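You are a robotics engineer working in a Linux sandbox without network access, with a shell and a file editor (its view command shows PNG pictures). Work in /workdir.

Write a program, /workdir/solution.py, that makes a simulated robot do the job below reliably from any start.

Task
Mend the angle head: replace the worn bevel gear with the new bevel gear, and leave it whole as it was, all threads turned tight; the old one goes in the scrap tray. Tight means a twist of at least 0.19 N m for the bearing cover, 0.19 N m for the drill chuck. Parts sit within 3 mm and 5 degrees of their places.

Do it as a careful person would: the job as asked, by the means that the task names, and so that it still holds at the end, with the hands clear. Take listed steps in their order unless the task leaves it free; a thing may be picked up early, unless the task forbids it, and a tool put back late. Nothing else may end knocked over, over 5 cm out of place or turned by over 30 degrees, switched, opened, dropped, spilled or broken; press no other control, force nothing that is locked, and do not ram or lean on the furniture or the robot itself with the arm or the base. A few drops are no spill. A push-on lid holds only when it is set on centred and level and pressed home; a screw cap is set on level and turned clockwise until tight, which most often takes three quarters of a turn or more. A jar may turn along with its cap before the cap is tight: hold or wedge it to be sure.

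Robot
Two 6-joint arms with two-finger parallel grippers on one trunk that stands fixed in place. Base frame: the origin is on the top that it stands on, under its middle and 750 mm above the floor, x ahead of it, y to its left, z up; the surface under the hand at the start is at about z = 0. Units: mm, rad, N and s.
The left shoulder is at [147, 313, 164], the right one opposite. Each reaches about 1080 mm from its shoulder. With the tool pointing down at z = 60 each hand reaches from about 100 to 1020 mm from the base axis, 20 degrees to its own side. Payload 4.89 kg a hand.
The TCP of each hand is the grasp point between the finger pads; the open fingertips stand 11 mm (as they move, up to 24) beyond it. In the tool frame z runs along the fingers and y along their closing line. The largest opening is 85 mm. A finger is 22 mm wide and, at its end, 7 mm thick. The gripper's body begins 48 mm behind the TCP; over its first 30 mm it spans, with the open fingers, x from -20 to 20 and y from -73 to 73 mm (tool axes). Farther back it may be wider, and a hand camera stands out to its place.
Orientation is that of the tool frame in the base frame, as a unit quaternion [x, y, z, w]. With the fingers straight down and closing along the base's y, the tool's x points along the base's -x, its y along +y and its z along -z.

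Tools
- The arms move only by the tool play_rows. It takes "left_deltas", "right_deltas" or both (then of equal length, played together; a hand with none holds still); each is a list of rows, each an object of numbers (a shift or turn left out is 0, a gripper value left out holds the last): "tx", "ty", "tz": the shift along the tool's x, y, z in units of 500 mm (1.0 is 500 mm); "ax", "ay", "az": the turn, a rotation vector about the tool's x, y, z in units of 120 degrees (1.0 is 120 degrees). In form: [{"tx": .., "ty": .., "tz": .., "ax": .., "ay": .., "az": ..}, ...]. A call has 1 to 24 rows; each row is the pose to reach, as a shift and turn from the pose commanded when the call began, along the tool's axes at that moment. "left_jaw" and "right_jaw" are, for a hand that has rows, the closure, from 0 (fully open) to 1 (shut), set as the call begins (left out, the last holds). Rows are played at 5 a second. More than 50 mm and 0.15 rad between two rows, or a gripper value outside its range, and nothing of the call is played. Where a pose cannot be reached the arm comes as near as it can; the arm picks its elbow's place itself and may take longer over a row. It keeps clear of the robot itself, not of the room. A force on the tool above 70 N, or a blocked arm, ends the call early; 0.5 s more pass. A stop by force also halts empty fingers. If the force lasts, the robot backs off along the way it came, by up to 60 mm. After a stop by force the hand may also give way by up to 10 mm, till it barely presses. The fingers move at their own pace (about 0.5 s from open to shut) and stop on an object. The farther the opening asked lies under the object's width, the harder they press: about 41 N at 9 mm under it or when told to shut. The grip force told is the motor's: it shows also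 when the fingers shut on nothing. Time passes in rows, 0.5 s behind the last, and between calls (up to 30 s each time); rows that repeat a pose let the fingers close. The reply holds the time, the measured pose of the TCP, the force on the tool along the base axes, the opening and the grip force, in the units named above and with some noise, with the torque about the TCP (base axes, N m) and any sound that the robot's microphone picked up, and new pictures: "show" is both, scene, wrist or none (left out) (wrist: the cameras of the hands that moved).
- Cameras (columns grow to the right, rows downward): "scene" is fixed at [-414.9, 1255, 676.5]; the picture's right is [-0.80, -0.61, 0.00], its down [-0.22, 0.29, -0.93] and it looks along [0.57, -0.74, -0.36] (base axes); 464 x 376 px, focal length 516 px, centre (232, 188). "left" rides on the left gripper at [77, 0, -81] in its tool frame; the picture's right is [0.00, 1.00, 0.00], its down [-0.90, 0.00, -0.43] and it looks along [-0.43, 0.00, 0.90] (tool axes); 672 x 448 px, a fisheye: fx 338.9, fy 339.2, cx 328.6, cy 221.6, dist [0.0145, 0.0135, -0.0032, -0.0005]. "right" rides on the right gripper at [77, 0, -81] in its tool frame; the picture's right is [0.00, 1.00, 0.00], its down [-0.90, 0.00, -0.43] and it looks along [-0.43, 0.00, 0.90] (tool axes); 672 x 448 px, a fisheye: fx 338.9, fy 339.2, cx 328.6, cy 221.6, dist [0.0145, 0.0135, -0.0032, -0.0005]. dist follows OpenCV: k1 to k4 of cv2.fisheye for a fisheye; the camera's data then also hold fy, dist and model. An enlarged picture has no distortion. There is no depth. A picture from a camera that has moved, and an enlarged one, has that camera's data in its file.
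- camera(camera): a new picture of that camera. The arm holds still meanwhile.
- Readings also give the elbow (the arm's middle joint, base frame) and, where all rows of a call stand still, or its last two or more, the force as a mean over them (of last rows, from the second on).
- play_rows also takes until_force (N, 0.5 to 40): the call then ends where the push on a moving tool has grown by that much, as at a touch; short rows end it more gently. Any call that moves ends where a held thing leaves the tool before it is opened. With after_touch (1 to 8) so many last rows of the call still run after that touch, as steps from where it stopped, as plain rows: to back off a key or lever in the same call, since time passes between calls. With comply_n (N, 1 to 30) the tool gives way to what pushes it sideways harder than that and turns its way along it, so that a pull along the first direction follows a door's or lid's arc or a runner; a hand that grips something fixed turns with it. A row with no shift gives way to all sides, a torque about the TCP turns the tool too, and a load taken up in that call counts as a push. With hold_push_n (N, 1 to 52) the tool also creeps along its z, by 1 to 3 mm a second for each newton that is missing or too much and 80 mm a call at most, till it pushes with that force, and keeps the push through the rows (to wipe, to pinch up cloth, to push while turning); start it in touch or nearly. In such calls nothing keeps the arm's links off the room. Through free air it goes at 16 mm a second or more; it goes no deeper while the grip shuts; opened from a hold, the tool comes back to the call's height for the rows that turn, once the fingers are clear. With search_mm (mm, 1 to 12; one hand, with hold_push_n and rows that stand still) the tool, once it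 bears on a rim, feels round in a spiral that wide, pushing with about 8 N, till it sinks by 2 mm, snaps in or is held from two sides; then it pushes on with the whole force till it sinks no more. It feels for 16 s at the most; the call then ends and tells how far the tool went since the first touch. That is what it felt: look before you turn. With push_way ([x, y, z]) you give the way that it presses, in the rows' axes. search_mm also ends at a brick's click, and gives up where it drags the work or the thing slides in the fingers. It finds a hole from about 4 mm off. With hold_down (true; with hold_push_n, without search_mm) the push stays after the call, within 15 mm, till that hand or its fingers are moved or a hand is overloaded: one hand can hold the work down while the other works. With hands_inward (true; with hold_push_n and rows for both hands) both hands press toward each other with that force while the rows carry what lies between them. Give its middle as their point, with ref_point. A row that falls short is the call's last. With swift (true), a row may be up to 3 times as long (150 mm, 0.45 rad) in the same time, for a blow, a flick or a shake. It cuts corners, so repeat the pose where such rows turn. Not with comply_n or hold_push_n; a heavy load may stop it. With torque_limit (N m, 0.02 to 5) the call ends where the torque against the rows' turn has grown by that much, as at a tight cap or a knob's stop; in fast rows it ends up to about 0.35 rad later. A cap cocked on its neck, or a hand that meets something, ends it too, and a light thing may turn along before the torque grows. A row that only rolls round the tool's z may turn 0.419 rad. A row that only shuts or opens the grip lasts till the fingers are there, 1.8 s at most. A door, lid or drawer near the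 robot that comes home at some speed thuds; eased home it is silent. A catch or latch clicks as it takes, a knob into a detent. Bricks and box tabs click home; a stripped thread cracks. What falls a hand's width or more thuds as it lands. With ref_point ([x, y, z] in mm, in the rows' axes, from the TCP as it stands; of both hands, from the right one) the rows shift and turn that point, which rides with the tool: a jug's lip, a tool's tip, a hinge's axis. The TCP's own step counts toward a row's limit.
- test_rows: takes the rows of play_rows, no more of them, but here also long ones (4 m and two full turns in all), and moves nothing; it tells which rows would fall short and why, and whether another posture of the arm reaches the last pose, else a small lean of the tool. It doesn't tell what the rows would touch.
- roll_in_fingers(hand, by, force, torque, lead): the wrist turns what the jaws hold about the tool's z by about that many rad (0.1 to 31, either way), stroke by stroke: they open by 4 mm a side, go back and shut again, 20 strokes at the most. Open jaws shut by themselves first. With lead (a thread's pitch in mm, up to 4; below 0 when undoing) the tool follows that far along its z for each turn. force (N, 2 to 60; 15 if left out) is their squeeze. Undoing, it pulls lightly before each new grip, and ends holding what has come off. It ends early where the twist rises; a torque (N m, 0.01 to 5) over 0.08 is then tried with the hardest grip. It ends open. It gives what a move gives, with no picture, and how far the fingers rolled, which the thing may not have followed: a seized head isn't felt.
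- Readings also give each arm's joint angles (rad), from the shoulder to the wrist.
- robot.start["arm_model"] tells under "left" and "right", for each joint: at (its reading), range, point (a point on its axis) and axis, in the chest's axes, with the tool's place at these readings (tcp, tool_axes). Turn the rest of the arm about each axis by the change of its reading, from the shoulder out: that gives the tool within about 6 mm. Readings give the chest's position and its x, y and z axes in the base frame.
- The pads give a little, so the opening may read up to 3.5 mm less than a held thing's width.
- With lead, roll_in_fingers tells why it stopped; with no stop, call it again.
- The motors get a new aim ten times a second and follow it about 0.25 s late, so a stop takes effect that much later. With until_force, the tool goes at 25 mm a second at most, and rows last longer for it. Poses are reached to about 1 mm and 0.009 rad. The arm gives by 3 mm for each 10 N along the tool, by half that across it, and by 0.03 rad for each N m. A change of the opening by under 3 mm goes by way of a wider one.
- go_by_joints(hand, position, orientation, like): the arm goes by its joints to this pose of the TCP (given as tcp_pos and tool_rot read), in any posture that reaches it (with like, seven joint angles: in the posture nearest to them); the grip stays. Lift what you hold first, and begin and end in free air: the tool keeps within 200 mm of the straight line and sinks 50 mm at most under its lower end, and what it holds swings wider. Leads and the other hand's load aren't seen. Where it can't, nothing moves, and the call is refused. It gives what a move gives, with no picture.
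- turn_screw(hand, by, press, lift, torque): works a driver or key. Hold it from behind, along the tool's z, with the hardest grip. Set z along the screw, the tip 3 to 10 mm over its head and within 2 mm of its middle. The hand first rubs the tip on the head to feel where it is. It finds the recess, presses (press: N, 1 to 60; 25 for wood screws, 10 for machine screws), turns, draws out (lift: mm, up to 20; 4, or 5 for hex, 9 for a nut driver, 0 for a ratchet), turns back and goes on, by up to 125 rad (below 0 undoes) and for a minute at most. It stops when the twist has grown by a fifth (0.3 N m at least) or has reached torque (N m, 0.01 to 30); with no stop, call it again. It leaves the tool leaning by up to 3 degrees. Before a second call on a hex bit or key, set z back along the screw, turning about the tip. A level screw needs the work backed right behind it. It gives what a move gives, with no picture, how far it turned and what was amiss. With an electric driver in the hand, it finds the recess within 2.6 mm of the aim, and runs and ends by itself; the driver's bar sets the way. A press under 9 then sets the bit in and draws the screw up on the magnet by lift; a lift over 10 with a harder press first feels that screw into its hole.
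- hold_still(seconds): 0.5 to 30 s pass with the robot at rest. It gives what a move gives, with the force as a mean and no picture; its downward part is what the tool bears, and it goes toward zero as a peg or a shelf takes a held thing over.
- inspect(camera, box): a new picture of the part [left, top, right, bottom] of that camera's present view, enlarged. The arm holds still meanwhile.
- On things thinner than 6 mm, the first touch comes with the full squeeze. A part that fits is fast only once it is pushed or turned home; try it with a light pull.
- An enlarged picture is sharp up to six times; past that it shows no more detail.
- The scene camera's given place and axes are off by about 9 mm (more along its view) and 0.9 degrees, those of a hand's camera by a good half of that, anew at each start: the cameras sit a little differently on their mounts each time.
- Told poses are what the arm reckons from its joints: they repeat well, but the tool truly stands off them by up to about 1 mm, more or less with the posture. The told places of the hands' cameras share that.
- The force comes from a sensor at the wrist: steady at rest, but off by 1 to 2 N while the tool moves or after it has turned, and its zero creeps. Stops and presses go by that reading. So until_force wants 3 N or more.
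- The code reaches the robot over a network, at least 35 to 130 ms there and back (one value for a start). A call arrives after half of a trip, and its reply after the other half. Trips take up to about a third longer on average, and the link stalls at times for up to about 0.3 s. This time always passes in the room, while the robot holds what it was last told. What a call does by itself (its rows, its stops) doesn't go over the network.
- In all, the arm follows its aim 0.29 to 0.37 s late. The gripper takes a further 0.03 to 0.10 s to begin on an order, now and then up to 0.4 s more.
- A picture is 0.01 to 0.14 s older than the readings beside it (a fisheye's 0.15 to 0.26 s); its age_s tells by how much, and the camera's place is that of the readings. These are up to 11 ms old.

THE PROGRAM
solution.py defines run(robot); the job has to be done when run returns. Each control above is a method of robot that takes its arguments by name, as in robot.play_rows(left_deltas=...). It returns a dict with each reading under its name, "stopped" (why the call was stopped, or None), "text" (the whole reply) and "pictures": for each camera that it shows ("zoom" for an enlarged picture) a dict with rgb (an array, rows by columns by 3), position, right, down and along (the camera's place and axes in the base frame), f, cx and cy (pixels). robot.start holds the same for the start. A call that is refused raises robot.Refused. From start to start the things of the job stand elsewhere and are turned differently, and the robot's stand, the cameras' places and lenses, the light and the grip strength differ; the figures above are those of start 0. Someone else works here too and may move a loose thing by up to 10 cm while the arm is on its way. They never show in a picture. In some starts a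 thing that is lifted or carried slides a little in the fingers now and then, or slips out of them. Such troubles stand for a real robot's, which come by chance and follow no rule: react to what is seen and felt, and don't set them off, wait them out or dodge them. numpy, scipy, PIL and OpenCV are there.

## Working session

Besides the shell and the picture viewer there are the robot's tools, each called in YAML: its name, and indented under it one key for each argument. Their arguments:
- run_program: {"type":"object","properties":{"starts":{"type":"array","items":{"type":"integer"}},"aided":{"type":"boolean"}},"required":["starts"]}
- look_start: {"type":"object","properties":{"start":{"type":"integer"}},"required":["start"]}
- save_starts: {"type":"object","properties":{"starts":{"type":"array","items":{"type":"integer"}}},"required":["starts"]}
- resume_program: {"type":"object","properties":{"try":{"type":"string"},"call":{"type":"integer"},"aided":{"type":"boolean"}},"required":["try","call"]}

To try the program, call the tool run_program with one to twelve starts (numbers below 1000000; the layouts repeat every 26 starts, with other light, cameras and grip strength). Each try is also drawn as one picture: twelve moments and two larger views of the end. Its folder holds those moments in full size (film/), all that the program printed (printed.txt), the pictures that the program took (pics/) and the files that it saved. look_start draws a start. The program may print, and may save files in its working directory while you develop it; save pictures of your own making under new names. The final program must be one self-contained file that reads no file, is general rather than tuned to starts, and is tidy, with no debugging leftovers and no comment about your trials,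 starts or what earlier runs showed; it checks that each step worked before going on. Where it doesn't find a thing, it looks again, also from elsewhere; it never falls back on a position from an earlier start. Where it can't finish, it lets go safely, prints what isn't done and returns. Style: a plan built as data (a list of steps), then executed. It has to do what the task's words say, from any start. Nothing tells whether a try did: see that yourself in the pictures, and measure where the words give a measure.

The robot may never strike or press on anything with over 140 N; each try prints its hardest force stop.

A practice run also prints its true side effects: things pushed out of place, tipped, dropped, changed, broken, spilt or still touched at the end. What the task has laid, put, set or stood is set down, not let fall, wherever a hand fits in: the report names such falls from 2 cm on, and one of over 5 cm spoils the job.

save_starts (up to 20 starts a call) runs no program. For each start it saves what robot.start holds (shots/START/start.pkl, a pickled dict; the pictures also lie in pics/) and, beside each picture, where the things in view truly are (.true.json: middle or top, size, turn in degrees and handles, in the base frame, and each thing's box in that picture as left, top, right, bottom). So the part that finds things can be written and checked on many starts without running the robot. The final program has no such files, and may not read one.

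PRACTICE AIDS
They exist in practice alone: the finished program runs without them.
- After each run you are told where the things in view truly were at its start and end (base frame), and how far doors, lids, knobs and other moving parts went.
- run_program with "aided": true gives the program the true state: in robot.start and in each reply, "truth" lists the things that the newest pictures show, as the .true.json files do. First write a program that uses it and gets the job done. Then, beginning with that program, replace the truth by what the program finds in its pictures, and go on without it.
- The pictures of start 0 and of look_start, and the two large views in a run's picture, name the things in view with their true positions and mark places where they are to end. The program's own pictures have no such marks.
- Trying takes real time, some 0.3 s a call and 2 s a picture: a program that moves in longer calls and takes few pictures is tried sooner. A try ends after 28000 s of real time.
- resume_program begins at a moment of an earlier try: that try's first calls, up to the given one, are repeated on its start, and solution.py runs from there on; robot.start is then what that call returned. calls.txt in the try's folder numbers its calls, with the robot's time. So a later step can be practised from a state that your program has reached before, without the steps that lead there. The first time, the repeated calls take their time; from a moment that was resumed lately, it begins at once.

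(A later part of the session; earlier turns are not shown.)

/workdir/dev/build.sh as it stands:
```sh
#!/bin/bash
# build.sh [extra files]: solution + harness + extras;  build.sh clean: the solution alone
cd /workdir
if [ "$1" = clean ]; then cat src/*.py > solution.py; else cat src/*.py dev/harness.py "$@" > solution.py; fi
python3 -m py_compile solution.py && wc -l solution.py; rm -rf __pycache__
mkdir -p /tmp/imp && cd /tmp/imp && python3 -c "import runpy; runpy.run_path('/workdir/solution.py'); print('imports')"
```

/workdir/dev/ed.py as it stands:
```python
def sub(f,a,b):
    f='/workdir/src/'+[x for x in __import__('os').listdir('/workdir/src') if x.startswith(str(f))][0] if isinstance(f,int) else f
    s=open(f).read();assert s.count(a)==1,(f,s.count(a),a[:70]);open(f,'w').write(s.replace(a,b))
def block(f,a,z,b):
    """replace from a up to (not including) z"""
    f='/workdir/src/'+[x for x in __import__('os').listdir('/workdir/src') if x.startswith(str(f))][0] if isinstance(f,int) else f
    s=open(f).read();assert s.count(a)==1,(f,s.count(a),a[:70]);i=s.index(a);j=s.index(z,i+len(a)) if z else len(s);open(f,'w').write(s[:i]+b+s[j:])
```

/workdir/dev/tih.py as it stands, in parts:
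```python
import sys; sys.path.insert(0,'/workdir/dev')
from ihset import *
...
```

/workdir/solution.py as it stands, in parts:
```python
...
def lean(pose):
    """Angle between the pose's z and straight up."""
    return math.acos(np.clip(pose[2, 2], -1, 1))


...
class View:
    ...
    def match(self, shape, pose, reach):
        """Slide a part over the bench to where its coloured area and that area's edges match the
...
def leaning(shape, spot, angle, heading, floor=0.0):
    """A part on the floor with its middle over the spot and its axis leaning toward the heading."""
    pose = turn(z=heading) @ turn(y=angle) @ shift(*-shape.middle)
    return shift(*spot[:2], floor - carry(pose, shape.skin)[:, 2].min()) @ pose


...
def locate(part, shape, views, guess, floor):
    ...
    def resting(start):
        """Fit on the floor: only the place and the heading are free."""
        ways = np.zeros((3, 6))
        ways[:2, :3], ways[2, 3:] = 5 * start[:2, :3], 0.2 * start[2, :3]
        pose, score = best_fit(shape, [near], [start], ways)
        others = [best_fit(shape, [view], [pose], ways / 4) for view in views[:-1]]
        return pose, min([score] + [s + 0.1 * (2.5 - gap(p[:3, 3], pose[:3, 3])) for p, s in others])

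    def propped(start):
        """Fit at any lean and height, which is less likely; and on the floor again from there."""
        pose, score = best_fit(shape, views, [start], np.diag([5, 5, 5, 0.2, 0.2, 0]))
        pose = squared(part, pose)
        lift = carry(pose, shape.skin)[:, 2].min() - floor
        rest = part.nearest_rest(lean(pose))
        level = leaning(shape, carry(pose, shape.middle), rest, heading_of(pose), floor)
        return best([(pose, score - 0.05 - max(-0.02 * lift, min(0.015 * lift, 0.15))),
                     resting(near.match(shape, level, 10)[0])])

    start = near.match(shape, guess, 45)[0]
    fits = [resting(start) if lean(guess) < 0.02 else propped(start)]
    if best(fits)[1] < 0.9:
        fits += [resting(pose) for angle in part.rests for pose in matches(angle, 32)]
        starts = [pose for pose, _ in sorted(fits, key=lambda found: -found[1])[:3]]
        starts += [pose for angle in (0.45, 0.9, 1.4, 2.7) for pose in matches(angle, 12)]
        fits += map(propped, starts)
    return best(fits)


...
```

View /workdir/view/a.png

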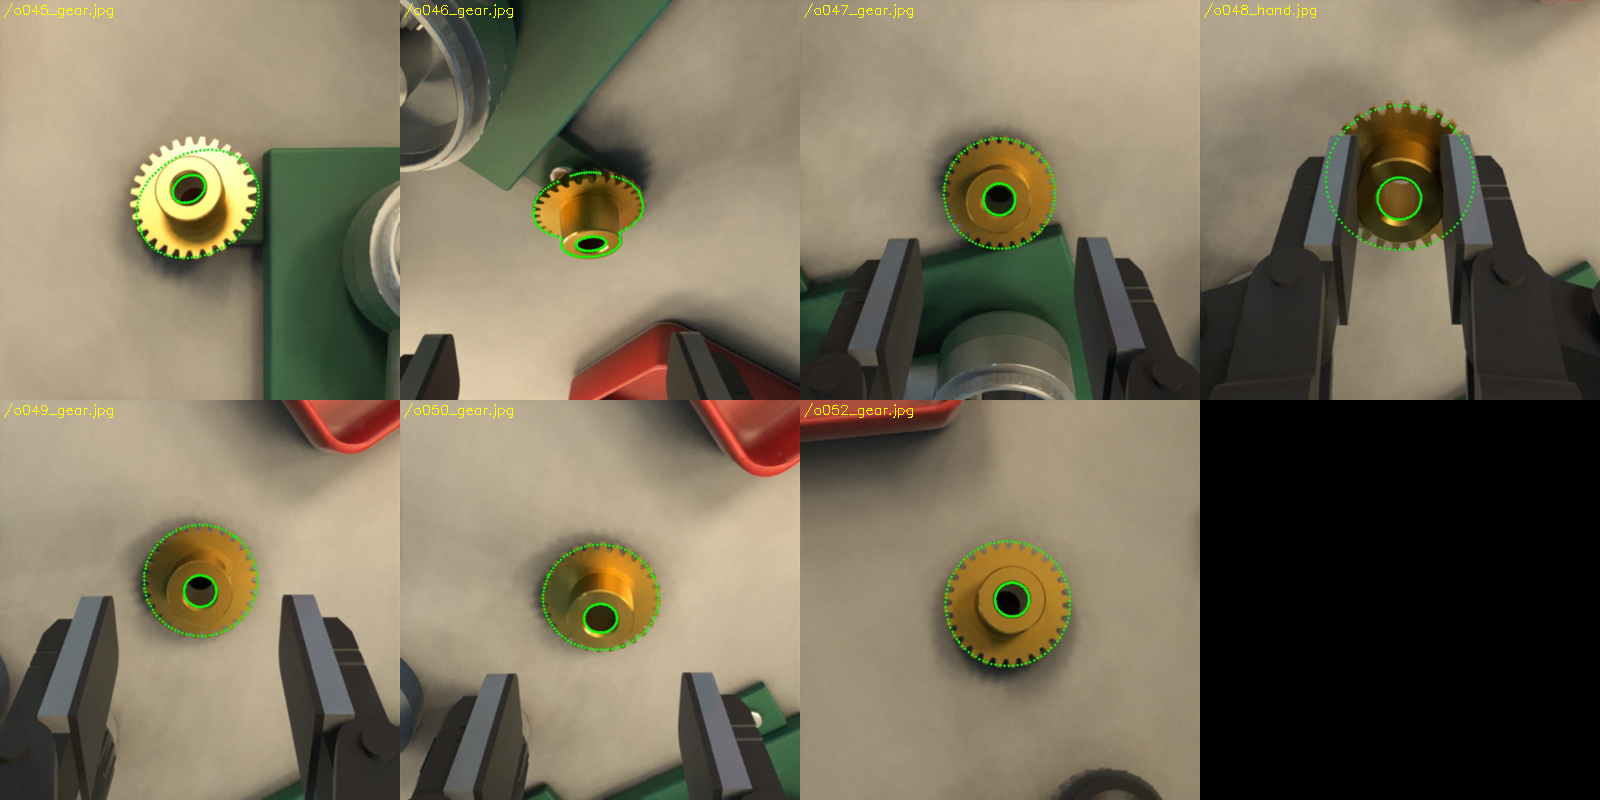

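```bash
cd /workdir && cat > /tmp/e.py <<'E'
import sys; sys.path.insert(0,'/workdir/dev')
from ed import *
sub(30,'''    start = near.match(shape, guess, 45)[0]
    fits = [resting(start) if lean(guess) < 0.02 else propped(start)]
''','''    if lean(guess) < 0.02 and guess[2, 3] < floor + 6:
        fits = [resting(near.match(shape, leaning(shape, spot, 0, 0, floor), 45)[0])]
    else:
        fits = [propped(near.match(shape, guess, 45)[0])]
''')
E
python3 /tmp/e.py; dev/build.sh clean; awk 'length>104' solution.py; grep -nE "truth|open\(|pickle|sleep" solution.py; cp solution.py dev/solution_v5_clean.txt; rm -rf dev/src_v5; cp -r src dev/src_v5
```

```text
1751 solution.py
imports
790:    def moves_to_open(self, part, pose):
1346:        moves = bench.moves_to_open(part, pose)
1678:        moves = self.bench.moves_to_open(hold.part, hold.start @ hold.pose)
```

run_program:
  starts: [556,557,558,559,562,563,564,565,566,567,568,569]

```text
start 556: the program ran to its end; ended at 602 s after 393 calls; force stops 0; side effects: none; picture: runs/038_start556/film.png
truly, at the start (base frame, mm): new bevel gear middle [192.0, 204.0, 12.0], turned -12.0 degrees; bearing cover middle [222.0, 360.0, 66.0], turned -90.0 degrees; drill chuck middle [222.0, 360.0, 116.0], turned -90.0 degrees; head scrap top [222.0, -30.0, 4.0], turned -92.0 degrees; scrap tray middle [222.0, -30.0, 14.0], turned -92.0 degrees; leaflet middle [507.0, 429.0, 133.0], turned -82.0 degrees
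truly, at the end (base frame, mm): new bevel gear middle [222.0, 360.0, 58.0], turned -10.0 degrees; bearing cover middle [222.0, 360.0, 66.0], turned 19.0 degrees; drill chuck middle [222.0, 360.0, 116.0], turned 55.0 degrees; worn bevel gear middle [222.0, -42.0, 16.0], turned -120.0 degrees; head scrap top [222.0, -30.0, 4.0], turned -92.0 degrees; scrap tray middle [222.0, -30.0, 14.0], turned -92.0 degrees; leaflet middle [507.0, 429.0, 133.0], turned -82.0 degrees
The bearing cover is tight at 0.29 N m.
The drill chuck is tight at 0.31 N m.
Done: the new gear is in, the head is closed tight and the worn gear is in the tray.

start 557: the program ran to its end; ended at 661 s after 425 calls; force stops 0; side effects: none; picture: runs/038_start557/film.png
truly, at the start (base frame, mm): new bevel gear middle [360.0, 312.0, 12.0], turned -177.0 degrees; bearing cover middle [222.0, 460.0, 66.0], turned -90.0 degrees; drill chuck middle [222.0, 460.0, 116.0], turned -90.0 degrees; head scrap top [166.0, 102.0, 4.0], turned -90.0 degrees; leaflet middle [509.0, 428.0, 133.0], turned -93.0 degrees
truly, at the end (base frame, mm): new bevel gear middle [222.0, 460.0, 58.0], turned -104.0 degrees; bearing cover middle [222.0, 460.0, 66.0], turned -82.0 degrees; drill chuck middle [222.0, 460.0, 116.0], turned 104.0 degrees; worn bevel gear middle [166.0, 85.0, 16.0], turned -75.0 degrees; head scrap top [166.0, 102.0, 4.0], turned -90.0 degrees; scrap tray middle [166.0, 102.0, 14.0], turned -90.0 degrees; leaflet middle [509.0, 428.0, 133.0], turned -93.0 degrees
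The bearing cover is tight at 0.32 N m.
The drill chuck is tight at 0.33 N m.
Done: the new gear is in, the head is closed tight and the worn gear is in the tray.

start 558: the program ran to its end; ended at 595 s after 391 calls; force stops 0; side effects: none; picture: runs/038_start558/film.png
truly, at the start (base frame, mm): new bevel gear middle [261.0, 250.0, 12.0], turned 3.0 degrees; bearing cover middle [222.0, 460.0, 66.0], turned -90.0 degrees; drill chuck middle [222.0, 460.0, 116.0], turned -90.0 degrees; head scrap top [100.0, 202.0, 4.0], turned 21.0 degrees; leaflet middle [480.0, 494.0, 133.0], turned -80.0 degrees
truly, at the end (base frame, mm): new bevel gear middle [222.0, 460.0, 58.0], turned 15.0 degrees; bearing cover middle [222.0, 460.0, 66.0], turned -82.0 degrees; drill chuck middle [222.0, 460.0, 116.0], turned -60.0 degrees; worn bevel gear middle [85.0, 195.0, 16.0], turned -90.0 degrees; head scrap top [100.0, 202.0, 4.0], turned 21.0 degrees; scrap tray middle [100.0, 202.0, 14.0], turned 21.0 degrees
The bearing cover is tight at 0.29 N m.
The drill chuck is tight at 0.36 N m.
Done: the new gear is in, the head is closed tight and the worn gear is in the tray.

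start 559: the program ran to its end; ended at 582 s after 399 calls; force stops 0; side effects: none; picture: runs/038_start559/film.png
truly, at the start (base frame, mm): new bevel gear middle [197.0, 89.0, 12.0], turned 121.0 degrees; bearing cover middle [222.0, 360.0, 66.0], turned -90.0 degrees; drill chuck middle [222.0, 360.0, 116.0], turned -90.0 degrees; head scrap top [130.0, 244.0, 4.0], turned -89.0 degrees
truly, at the end (base frame, mm): new bevel gear middle [222.0, 360.0, 58.0], turned 137.0 degrees; bearing cover middle [222.0, 360.0, 66.0], turned 21.0 degrees; drill chuck middle [222.0, 360.0, 116.0], turned -105.0 degrees; worn bevel gear middle [129.0, 225.0, 16.0], turned -75.0 degrees; head scrap top [130.0, 244.0, 4.0], turned -89.0 degrees; scrap tray middle [130.0, 244.0, 14.0], turned -89.0 degrees; leaflet middle [546.0, 372.0, 133.0], turned -98.0 degrees
The bearing cover is tight at 0.28 N m.
The drill chuck is tight at 0.38 N m.
Done: the new gear is in, the head is closed tight and the worn gear is in the tray.

start 562: the program ran to its end; ended at 597 s after 386 calls; force stops 0; side effects: none; picture: runs/038_start562/film.png
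truly, at the start (base frame, mm): new bevel gear middle [288.0, 339.0, 12.0], turned 74.0 degrees; bearing cover middle [222.0, 460.0, 66.0], turned -90.0 degrees; drill chuck middle [222.0, 460.0, 116.0], turned -90.0 degrees; head scrap top [242.0, 195.0, 4.0], turned -58.0 degrees; leaflet middle [511.0, 515.0, 133.0], turned -76.0 degrees
truly, at the end (base frame, mm): new bevel gear middle [222.0, 460.0, 58.0], turned 88.0 degrees; bearing cover middle [222.0, 460.0, 66.0], turned -73.0 degrees; drill chuck middle [222.0, 460.0, 116.0], turned -63.0 degrees; worn bevel gear middle [243.0, 192.0, 16.0], turned -105.0 degrees; head scrap top [242.0, 195.0, 4.0], turned -58.0 degrees; scrap tray middle [242.0, 195.0, 14.0], turned -58.0 degrees
The bearing cover is tight at 0.32 N m.
The drill chuck is tight at 0.32 N m.
Done: the new gear is in, the head is closed tight and the worn gear is in the tray.

start 563: the program ran to its end; ended at 587 s after 405 calls; force stops 0; side effects: none; picture: runs/038_start563/film.png
truly, at the start (base frame, mm): new bevel gear middle [194.0, 355.0, 12.0], turned -1.0 degrees; bearing cover middle [222.0, 460.0, 66.0], turned -90.0 degrees; drill chuck middle [222.0, 460.0, 116.0], turned -90.0 degrees; head scrap top [199.0, 159.0, 4.0], turned -49.0 degrees; leaflet middle [506.0, 360.0, 133.0], turned -109.0 degrees
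truly, at the end (base frame, mm): new bevel gear middle [222.0, 460.0, 58.0], turned -46.0 degrees; bearing cover middle [222.0, 460.0, 66.0], turned -67.0 degrees; drill chuck middle [222.0, 460.0, 116.0], turned -70.0 degrees; worn bevel gear middle [192.0, 165.0, 16.0], turned -105.0 degrees; head scrap top [199.0, 159.0, 4.0], turned -49.0 degrees; scrap tray middle [199.0, 159.0, 14.0], turned -49.0 degrees; leaflet middle [506.0, 360.0, 133.0], turned -109.0 degrees
The bearing cover is tight at 0.31 N m.
The drill chuck is tight at 0.33 N m.
Done: the new gear is in, the head is closed tight and the worn gear is in the tray.

start 564: the program ran to its end; ended at 677 s after 437 calls; force stops 0; side effects: none; picture: runs/038_start564/film.png
truly, at the start (base frame, mm): new bevel gear middle [184.0, 284.0, 12.0], turned 171.0 degrees; bearing cover middle [222.0, 460.0, 66.0], turned -90.0 degrees; drill chuck middle [222.0, 460.0, 116.0], turned -90.0 degrees; head scrap top [245.0, 164.0, 4.0], turned -149.0 degrees; leaflet middle [540.0, 424.0, 133.0], turned -102.0 degrees; scrap tray middle [245.0, 164.0, 14.0], turned -149.0 degrees
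truly, at the end (base frame, mm): new bevel gear middle [222.0, 460.0, 58.0], turned 173.0 degrees; bearing cover middle [222.0, 460.0, 66.0], turned -75.0 degrees; drill chuck middle [222.0, 460.0, 116.0], turned -61.0 degrees; worn bevel gear middle [243.0, 162.0, 16.0], turned -105.0 degrees; head scrap top [245.0, 164.0, 4.0], turned -149.0 degrees; scrap tray middle [245.0, 164.0, 14.0], turned -149.0 degrees
The bearing cover is tight at 0.30 N m.
The drill chuck is tight at 0.31 N m.
Done: the new gear is in, the head is closed tight and the worn gear is in the tray.

start 565: the program ran to its end; ended at 583 s after 377 calls; force stops 0; side effects: none; picture: runs/038_start565/film.png
truly, at the start (base frame, mm): new bevel gear middle [268.0, 207.0, 12.0], turned -140.0 degrees; bearing cover middle [222.0, 360.0, 66.0], turned -90.0 degrees; drill chuck middle [222.0, 360.0, 116.0], turned -90.0 degrees; head scrap top [154.0, 112.0, 4.0], turned -73.0 degrees; leaflet middle [478.0, 467.0, 133.0], turned -74.0 degrees; scrap tray middle [154.0, 112.0, 14.0], turned -73.0 degrees
truly, at the end (base frame, mm): new bevel gear middle [222.0, 360.0, 58.0], turned -125.0 degrees; bearing cover middle [222.0, 360.0, 66.0], turned 35.0 degrees; drill chuck middle [222.0, 360.0, 116.0], turned 57.0 degrees; worn bevel gear middle [150.0, 117.0, 16.0], turned -105.0 degrees; head scrap top [154.0, 112.0, 4.0], turned -73.0 degrees; scrap tray middle [154.0, 112.0, 14.0], turned -73.0 degrees; leaflet middle [478.0, 467.0, 133.0], turned -74.0 degrees
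The bearing cover is tight at 0.33 N m.
The drill chuck is tight at 0.35 N m.
Done: the new gear is in, the head is closed tight and the worn gear is in the tray.

start 566: the program ran to its end; ended at 567 s after 392 calls; force stops 0; side effects: none; picture: runs/038_start566/film.png
truly, at the start (base frame, mm): new bevel gear middle [213.0, 41.0, 12.0], turned 115.0 degrees; bearing cover middle [222.0, 360.0, 66.0], turned -90.0 degrees; drill chuck middle [222.0, 360.0, 116.0], turned -90.0 degrees; head scrap top [204.0, 192.0, 4.0], turned 89.0 degrees; leaflet middle [503.0, 385.0, 133.0], turned -101.0 degrees; scrap tray middle [204.0, 192.0, 14.0], turned 89.0 degrees
truly, at the end (base frame, mm): new bevel gear middle [222.0, 360.0, 58.0], turned 126.0 degrees; bearing cover middle [222.0, 360.0, 66.0], turned 7.0 degrees; drill chuck middle [222.0, 360.0, 116.0], turned 41.0 degrees; worn bevel gear middle [201.0, 174.0, 16.0], turned -120.0 degrees; head scrap top [204.0, 192.0, 4.0], turned 89.0 degrees; scrap tray middle [204.0, 192.0, 14.0], turned 89.0 degrees; leaflet middle [503.0, 385.0, 133.0], turned -101.0 degrees
The bearing cover is tight at 0.35 N m.
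The drill chuck is tight at 0.31 N m.
Done: the new gear is in, the head is closed tight and the worn gear is in the tray.

start 567: the program ran to its end; ended at 590 s after 389 calls; force stops 0; side effects: none; picture: runs/038_start567/film.png
truly, at the start (base frame, mm): new bevel gear middle [213.0, 152.0, 12.0], turned 26.0 degrees; bearing cover middle [222.0, 410.0, 66.0], turned -90.0 degrees; drill chuck middle [222.0, 410.0, 116.0], turned -90.0 degrees; head scrap top [112.0, 171.0, 4.0], turned 87.0 degrees; leaflet middle [512.0, 412.0, 133.0], turned -109.0 degrees; scrap tray middle [112.0, 171.0, 14.0], turned 87.0 degrees
truly, at the end (base frame, mm): new bevel gear middle [222.0, 410.0, 58.0], turned 40.0 degrees; bearing cover middle [222.0, 410.0, 66.0], turned 4.0 degrees; drill chuck middle [222.0, 410.0, 116.0], turned 25.0 degrees; worn bevel gear middle [112.0, 150.0, 16.0], turned -75.0 degrees; head scrap top [112.0, 171.0, 4.0], turned 87.0 degrees; scrap tray middle [112.0, 171.0, 14.0], turned 87.0 degrees; leaflet middle [512.0, 412.0, 133.0], turned -109.0 degrees
The bearing cover is tight at 0.25 N m.
The drill chuck is tight at 0.28 N m.
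Done: the new gear is in, the head is closed tight and the worn gear is in the tray.

start 568: the program ran to its end; ended at 644 s after 416 calls; force stops 0; side effects: none; picture: runs/038_start568/film.png
truly, at the start (base frame, mm): new bevel gear middle [132.0, 12.0, 12.0], turned 164.0 degrees; bearing cover middle [222.0, 360.0, 66.0], turned -90.0 degrees; drill chuck middle [222.0, 360.0, 116.0], turned -90.0 degrees; head scrap top [189.0, 184.0, 4.0], turned 6.0 degrees; scrap tray middle [189.0, 184.0, 14.0], turned 6.0 degrees
truly, at the end (base frame, mm): new bevel gear middle [222.0, 360.0, 58.0], turned 72.0 degrees; bearing cover middle [222.0, 360.0, 66.0], turned 23.0 degrees; drill chuck middle [222.0, 360.0, 116.0], turned 51.0 degrees; worn bevel gear middle [188.0, 183.0, 16.0], turned -105.0 degrees; head scrap top [189.0, 184.0, 4.0], turned 6.0 degrees; scrap tray middle [189.0, 184.0, 14.0], turned 6.0 degrees; leaflet middle [497.0, 411.0, 133.0], turned -93.0 degrees
The bearing cover is tight at 0.25 N m.
Setback in 'put the drill chuck on the spindle': stopped in row 9 (right hand): the held thing left the tool; the commanded pose is now the measured one
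The drill chuck is tight at 0.40 N m.
Done: the new gear is in, the head is closed tight and the worn gear is in the tray.

start 569: the program ran to its end; ended at 590 s after 393 calls; force stops 0; side effects: none; picture: runs/038_start569/film.png
truly, at the start (base frame, mm): new bevel gear middle [244.0, 574.0, 12.0], turned 117.0 degrees; bearing cover middle [222.0, 460.0, 66.0], turned -90.0 degrees; drill chuck middle [222.0, 460.0, 116.0], turned -90.0 degrees; head scrap top [222.0, 70.0, 4.0], turned -92.0 degrees; leaflet middle [540.0, 489.0, 133.0], turned -96.0 degrees; scrap tray middle [222.0, 70.0, 14.0], turned -92.0 degrees
truly, at the end (base frame, mm): new bevel gear middle [222.0, 460.0, 58.0], turned 177.0 degrees; bearing cover middle [222.0, 460.0, 66.0], turned -72.0 degrees; drill chuck middle [222.0, 460.0, 116.0], turned -58.0 degrees; worn bevel gear middle [219.0, 53.0, 16.0], turned -105.0 degrees; head scrap top [222.0, 70.0, 4.0], turned -92.0 degrees; scrap tray middle [222.0, 70.0, 14.0], turned -92.0 degrees
The bearing cover is tight at 0.35 N m.
The drill chuck is tight at 0.32 N m.
Done: the new gear is in, the head is closed tight and the worn gear is in the tray.
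```

```bash
cd /workdir; wc -l solution.py; cmp solution.py dev/solution_v5_clean.txt && echo same; grep -n -i -E "truth|open\(|imwrite|pickle|\.save\(|start ?[0-9]|trial|debug|TODO" solution.py | head -20; ls runs | tail -15
```

```text
1751 solution.py
same
790:    def moves_to_open(self, part, pose):
1346:        moves = bench.moves_to_open(part, pose)
1678:        moves = self.bench.moves_to_open(hold.part, hold.start @ hold.pose)
037_start378
037_start380
037_start555
038_start556
038_start557
038_start558
038_start559
038_start562
038_start563
038_start564
038_start565
038_start566
038_start567
038_start568
038_start569
```

View /workdir/runs/038_start568/film.png

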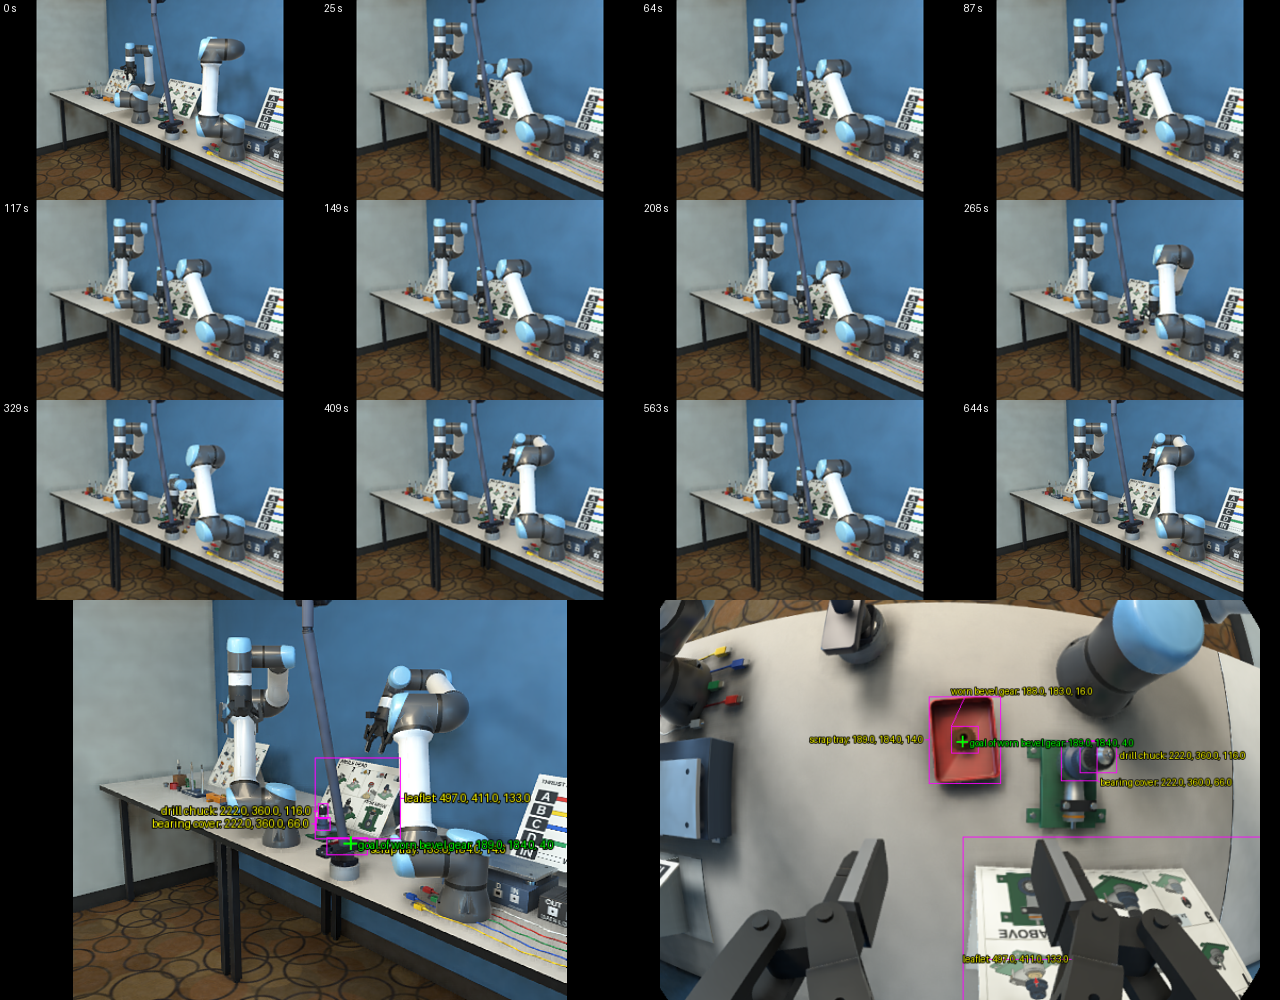

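run_program:
  starts: [570,571,572,573,574,575,576,577,578,579,580,581]

```text
start 570: the program ran to its end; ended at 573 s after 382 calls; force stops 0; side effects: none; picture: runs/039_start570/film.png
truly, at the start (base frame, mm): new bevel gear middle [154.0, 241.0, 12.0], turned -13.0 degrees; bearing cover middle [222.0, 360.0, 66.0], turned -90.0 degrees; drill chuck middle [222.0, 360.0, 116.0], turned -90.0 degrees; head scrap top [120.0, 116.0, 4.0], turned -170.0 degrees; leaflet middle [530.0, 407.0, 133.0], turned -99.0 degrees
truly, at the end (base frame, mm): bearing cover middle [222.0, 360.0, 66.0], turned 20.0 degrees; drill chuck middle [222.0, 360.0, 116.0], turned 12.0 degrees; worn bevel gear middle [110.0, 111.0, 16.0], turned -75.0 degrees; head scrap top [120.0, 116.0, 4.0], turned -170.0 degrees; scrap tray middle [120.0, 116.0, 14.0], turned -170.0 degrees; leaflet middle [530.0, 407.0, 133.0], turned -99.0 degrees
The bearing cover is tight at 0.34 N m.
The drill chuck is tight at 0.37 N m.
Done: the new gear is in, the head is closed tight and the worn gear is in the tray.

start 571: the program ran to its end; ended at 582 s after 397 calls; force stops 0; side effects: none; picture: runs/039_start571/film.png
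truly, at the start (base frame, mm): new bevel gear middle [287.0, 290.0, 12.0], turned -150.0 degrees; bearing cover middle [222.0, 460.0, 66.0], turned -90.0 degrees; drill chuck middle [222.0, 460.0, 116.0], turned -90.0 degrees; head scrap top [222.0, 70.0, 4.0], turned -92.0 degrees; leaflet middle [535.0, 374.0, 133.0], turned -100.0 degrees; scrap tray middle [222.0, 70.0, 14.0], turned -92.0 degrees
truly, at the end (base frame, mm): new bevel gear middle [222.0, 460.0, 58.0], turned -133.0 degrees; bearing cover middle [222.0, 460.0, 66.0], turned -68.0 degrees; drill chuck middle [222.0, 460.0, 116.0], turned 129.0 degrees; worn bevel gear middle [222.0, 53.0, 16.0], turned -105.0 degrees; head scrap top [222.0, 70.0, 4.0], turned -92.0 degrees; scrap tray middle [222.0, 70.0, 14.0], turned -92.0 degrees; leaflet middle [535.0, 374.0, 133.0], turned -100.0 degrees
The bearing cover is tight at 0.31 N m.
The drill chuck is tight at 0.33 N m.
Done: the new gear is in, the head is closed tight and the worn gear is in the tray.

start 572: the program ran to its end; ended at 622 s after 397 calls; force stops 0; side effects: none; picture: runs/039_start572/film.png
truly, at the start (base frame, mm): new bevel gear middle [216.0, 324.0, 12.0], turned 1.0 degrees; bearing cover middle [222.0, 460.0, 66.0], turned -90.0 degrees; drill chuck middle [222.0, 460.0, 116.0], turned -90.0 degrees; head scrap top [222.0, 70.0, 4.0], turned -92.0 degrees; leaflet middle [465.0, 378.0, 133.0], turned -94.0 degrees; scrap tray middle [222.0, 70.0, 14.0], turned -92.0 degrees
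truly, at the end (base frame, mm): new bevel gear middle [222.0, 460.0, 58.0], turned 1.0 degrees; bearing cover middle [222.0, 460.0, 66.0], turned -82.0 degrees; drill chuck middle [222.0, 460.0, 116.0], turned 100.0 degrees; worn bevel gear middle [223.0, 80.0, 16.0], turned -105.0 degrees; head scrap top [222.0, 70.0, 4.0], turned -92.0 degrees; leaflet middle [465.0, 378.0, 133.0], turned -94.0 degrees; scrap tray middle [222.0, 70.0, 14.0], turned -92.0 degrees
The bearing cover is tight at 0.31 N m.
The drill chuck is tight at 0.32 N m.
Done: the new gear is in, the head is closed tight and the worn gear is in the tray.

start 573: the program ran to its end; ended at 636 s after 409 calls; force stops 0; side effects: none; picture: runs/039_start573/film.png
truly, at the start (base frame, mm): new bevel gear middle [235.0, 197.0, 12.0], turned -127.0 degrees; bearing cover middle [222.0, 360.0, 66.0], turned -90.0 degrees; drill chuck middle [222.0, 360.0, 116.0], turned -90.0 degrees; head scrap top [222.0, -30.0, 4.0], turned -92.0 degrees; leaflet middle [469.0, 468.0, 133.0], turned -74.0 degrees; scrap tray middle [222.0, -30.0, 14.0], turned -92.0 degrees
truly, at the end (base frame, mm): new bevel gear middle [222.0, 360.0, 58.0], turned -111.0 degrees; bearing cover middle [222.0, 360.0, 66.0], turned 21.0 degrees; drill chuck middle [222.0, 360.0, 116.0], turned 60.0 degrees; worn bevel gear middle [222.0, -48.0, 16.0], turned -120.0 degrees; head scrap top [222.0, -30.0, 4.0], turned -92.0 degrees; scrap tray middle [222.0, -30.0, 14.0], turned -92.0 degrees; leaflet middle [469.0, 468.0, 133.0], turned -74.0 degrees
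The bearing cover is tight at 0.34 N m.
The drill chuck is tight at 0.31 N m.
Done: the new gear is in, the head is closed tight and the worn gear is in the tray.

start 574: the program ran to its end; ended at 596 s after 422 calls; force stops 0; side effects: none; picture: runs/039_start574/film.png
truly, at the start (base frame, mm): new bevel gear middle [264.0, 291.0, 12.0], turned 176.0 degrees; bearing cover middle [222.0, 460.0, 66.0], turned -90.0 degrees; drill chuck middle [222.0, 460.0, 116.0], turned -90.0 degrees; head scrap top [144.0, 135.0, 4.0], turned -98.0 degrees
truly, at the end (base frame, mm): new bevel gear middle [222.0, 460.0, 58.0], turned -167.0 degrees; bearing cover middle [222.0, 460.0, 66.0], turned -69.0 degrees; drill chuck middle [222.0, 460.0, 116.0], turned 125.0 degrees; worn bevel gear middle [143.0, 128.0, 16.0], turned -75.0 degrees; head scrap top [144.0, 135.0, 4.0], turned -98.0 degrees; scrap tray middle [144.0, 135.0, 14.0], turned -98.0 degrees
Setback in 'take the ball bearing off and stand it aside': stopped in row 1 (right hand): the held thing left the tool; the commanded pose is now the measured one
Setback in 'put the ball bearing on the spindle': the ball bearing slipped out of the fingers
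The bearing cover is tight at 0.27 N m.
The drill chuck is tight at 0.32 N m.
Done: the new gear is in, the head is closed tight and the worn gear is in the tray.

start 575: the program ran to its end; ended at 617 s after 404 calls; force stops 0; side effects: none; picture: runs/039_start575/film.png
truly, at the start (base frame, mm): new bevel gear middle [213.0, 279.0, 12.0], turned 134.0 degrees; bearing cover middle [222.0, 460.0, 66.0], turned -90.0 degrees; drill chuck middle [222.0, 460.0, 116.0], turned -90.0 degrees; head scrap top [222.0, 70.0, 4.0], turned -92.0 degrees; leaflet middle [524.0, 580.0, 133.0], turned -77.0 degrees
truly, at the end (base frame, mm): new bevel gear middle [222.0, 460.0, 58.0], turned 147.0 degrees; bearing cover middle [222.0, 460.0, 66.0], turned -70.0 degrees; drill chuck middle [222.0, 460.0, 116.0], turned -65.0 degrees; worn bevel gear middle [222.0, 58.0, 16.0], turned -105.0 degrees; head scrap top [222.0, 70.0, 4.0], turned -92.0 degrees; scrap tray middle [222.0, 70.0, 14.0], turned -92.0 degrees
Setback in 'put the bearing cover on the spindle': the fingers didn't close on the bearing cover
The bearing cover is tight at 0.31 N m.
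The drill chuck is tight at 0.35 N m.
Done: the new gear is in, the head is closed tight and the worn gear is in the tray.

start 576: the program ran to its end; ended at 593 s after 406 calls; force stops 0; side effects: none; picture: runs/039_start576/film.png
truly, at the start (base frame, mm): new bevel gear middle [239.0, 190.0, 12.0], turned 90.0 degrees; bearing cover middle [222.0, 460.0, 66.0], turned -90.0 degrees; drill chuck middle [222.0, 460.0, 116.0], turned -90.0 degrees; head scrap top [111.0, 259.0, 4.0], turned 93.0 degrees; leaflet middle [533.0, 379.0, 133.0], turned -104.0 degrees
truly, at the end (base frame, mm): new bevel gear middle [222.0, 460.0, 58.0], turned 108.0 degrees; bearing cover middle [222.0, 460.0, 66.0], turned -82.0 degrees; drill chuck middle [222.0, 460.0, 116.0], turned -57.0 degrees; worn bevel gear middle [108.0, 270.0, 16.0], turned -75.0 degrees; head scrap top [111.0, 259.0, 4.0], turned 93.0 degrees; leaflet middle [533.0, 379.0, 133.0], turned -104.0 degrees; scrap tray middle [111.0, 259.0, 14.0], turned 93.0 degrees
The bearing cover is tight at 0.30 N m.
The drill chuck is tight at 0.35 N m.
Done: the new gear is in, the head is closed tight and the worn gear is in the tray.

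start 577: the program ran to its end; ended at 635 s after 439 calls; force stops 0; side effects: none; picture: runs/039_start577/film.png
truly, at the start (base frame, mm): new bevel gear middle [261.0, 153.0, 12.0], turned 180.0 degrees; bearing cover middle [222.0, 360.0, 66.0], turned -90.0 degrees; drill chuck middle [222.0, 360.0, 116.0], turned -90.0 degrees; head scrap top [120.0, 137.0, 4.0], turned -85.0 degrees; leaflet middle [490.0, 418.0, 133.0], turned -83.0 degrees
truly, at the end (base frame, mm): new bevel gear middle [222.0, 360.0, 58.0], turned -158.0 degrees; bearing cover middle [222.0, 360.0, 66.0], turned 43.0 degrees; drill chuck middle [222.0, 360.0, 116.0], turned 57.0 degrees; worn bevel gear middle [118.0, 132.0, 16.0], turned -75.0 degrees; head scrap top [120.0, 137.0, 4.0], turned -85.0 degrees; scrap tray middle [120.0, 137.0, 14.0], turned -85.0 degrees; leaflet middle [490.0, 418.0, 133.0], turned -83.0 degrees
Setback in 'put the bearing cover on the spindle': stopped in row 9 (right hand): the held thing left the tool; the commanded pose is now the measured one
Setback in 'put the bearing cover on the spindle': the fingers didn't close on the bearing cover
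The bearing cover is tight at 0.37 N m.
The drill chuck is tight at 0.27 N m.
Done: the new gear is in, the head is closed tight and the worn gear is in the tray.

start 578: the program ran to its end; ended at 609 s after 394 calls; force stops 0; side effects: none; picture: runs/039_start578/film.png
truly, at the start (base frame, mm): new bevel gear middle [156.0, 180.0, 12.0], turned 46.0 degrees; bearing cover middle [222.0, 460.0, 66.0], turned -90.0 degrees; drill chuck middle [222.0, 460.0, 116.0], turned -90.0 degrees; head scrap top [288.0, 289.0, 4.0], turned -173.0 degrees; leaflet middle [547.0, 420.0, 133.0], turned -105.0 degrees; scrap tray middle [288.0, 289.0, 14.0], turned -173.0 degrees
truly, at the end (base frame, mm): new bevel gear middle [222.0, 460.0, 58.0], turned 50.0 degrees; bearing cover middle [222.0, 460.0, 66.0], turned -65.0 degrees; drill chuck middle [222.0, 460.0, 116.0], turned 122.0 degrees; worn bevel gear middle [287.0, 287.0, 16.0], turned -105.0 degrees; head scrap top [288.0, 289.0, 4.0], turned -173.0 degrees; scrap tray middle [288.0, 289.0, 14.0], turned -173.0 degrees
The bearing cover is tight at 0.33 N m.
The drill chuck is tight at 0.31 N m.
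Done: the new gear is in, the head is closed tight and the worn gear is in the tray.

start 579: the program ran to its end; ended at 603 s after 405 calls; force stops 0; side effects: none; picture: runs/039_start579/film.png
truly, at the start (base frame, mm): new bevel gear middle [221.0, 196.0, 12.0], turned 66.0 degrees; bearing cover middle [222.0, 360.0, 66.0], turned -90.0 degrees; drill chuck middle [222.0, 360.0, 116.0], turned -90.0 degrees; head scrap top [222.0, -30.0, 4.0], turned -92.0 degrees; leaflet middle [535.0, 394.0, 133.0], turned -108.0 degrees
truly, at the end (base frame, mm): new bevel gear middle [222.0, 360.0, 58.0], turned 83.0 degrees; bearing cover middle [222.0, 360.0, 66.0], turned 24.0 degrees; drill chuck middle [222.0, 360.0, 116.0], turned 60.0 degrees; worn bevel gear middle [222.0, -45.0, 16.0], turned -120.0 degrees; head scrap top [222.0, -30.0, 4.0], turned -92.0 degrees; leaflet middle [535.0, 394.0, 133.0], turned -108.0 degrees; scrap tray middle [222.0, -30.0, 14.0], turned -92.0 degrees
The bearing cover is tight at 0.34 N m.
The drill chuck is tight at 0.28 N m.
Done: the new gear is in, the head is closed tight and the worn gear is in the tray.

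start 580: the program ran to its end; ended at 692 s after 448 calls; force stops 0; side effects: none; picture: runs/039_start580/film.png
truly, at the start (base frame, mm): new bevel gear middle [207.0, 136.0, 12.0], turned -110.0 degrees; bearing cover middle [222.0, 460.0, 66.0], turned -90.0 degrees; drill chuck middle [222.0, 460.0, 116.0], turned -90.0 degrees; head scrap top [262.0, 315.0, 4.0], turned 59.0 degrees; leaflet middle [546.0, 376.0, 133.0], turned -76.0 degrees
truly, at the end (base frame, mm): new bevel gear middle [222.0, 460.0, 58.0], turned -120.0 degrees; bearing cover middle [222.0, 460.0, 66.0], turned -63.0 degrees; drill chuck middle [222.0, 460.0, 116.0], turned -51.0 degrees; worn bevel gear middle [260.0, 313.0, 16.0], turned -105.0 degrees; head scrap top [262.0, 315.0, 4.0], turned 59.0 degrees; scrap tray middle [262.0, 315.0, 14.0], turned 59.0 degrees; leaflet middle [546.0, 376.0, 133.0], turned -76.0 degrees
Setback in 'put the new bevel gear on the spindle': the fingers didn't close on the new bevel gear
The bearing cover is tight at 0.28 N m.
The drill chuck is tight at 0.33 N m.
Done: the new gear is in, the head is closed tight and the worn gear is in the tray.

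start 581: the program ran to its end; ended at 453 s after 299 calls; force stops 0; side effects: none; picture: runs/039_start581/film.png
truly, at the start (base frame, mm): new bevel gear middle [259.0, 362.0, 12.0], turned 55.0 degrees; bearing cover middle [222.0, 460.0, 66.0], turned -90.0 degrees; drill chuck middle [222.0, 460.0, 116.0], turned -90.0 degrees; head scrap top [278.0, 240.0, 4.0], turned -11.0 degrees; leaflet middle [514.0, 499.0, 133.0], turned -80.0 degrees; scrap tray middle [278.0, 240.0, 14.0], turned -11.0 degrees
truly, at the end (base frame, mm): new bevel gear middle [222.0, 460.0, 58.0], turned 58.0 degrees; ball bearing middle [120.0, 334.0, 6.0], turned -179.0 degrees; bearing cover middle [270.0, 120.0, 21.0], turned -85.0 degrees; drill chuck middle [186.0, 138.0, 28.0], turned -75.0 degrees; worn bevel gear middle [264.0, 243.0, 16.0], turned -105.0 degrees; head scrap top [278.0, 240.0, 4.0], turned -11.0 degrees; scrap tray middle [278.0, 240.0, 14.0], turned -11.0 degrees
Setback in 'take the ball bearing off and stand it aside': stopped in row 12 (right hand): the held thing left the tool; the commanded pose is now the measured one
Setback in 'put the ball bearing on the spindle': the fingers didn't close on the ball bearing
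Setback in 'put the ball bearing on the spindle': the fingers can't get at the part
Setback in 'put the ball bearing on the spindle': the fingers can't get at the part
Setback in 'put the ball bearing on the spindle': the fingers can't get at the part
Setback in 'put the ball bearing on the spindle': the fingers can't get at the part
Setback in 'put the ball bearing on the spindle': the fingers can't get at the part
Setback in 'put the ball bearing on the spindle': the fingers can't get at the part
Setback in 'put the ball bearing on the spindle': the fingers can't get at the part
Not done: put the ball bearing on the spindle; put the bearing cover on the spindle; screw the bearing cover tight; put the drill chuck on the spindle; screw the drill chuck tight; have the worn bevel gear in the scrap tray
```

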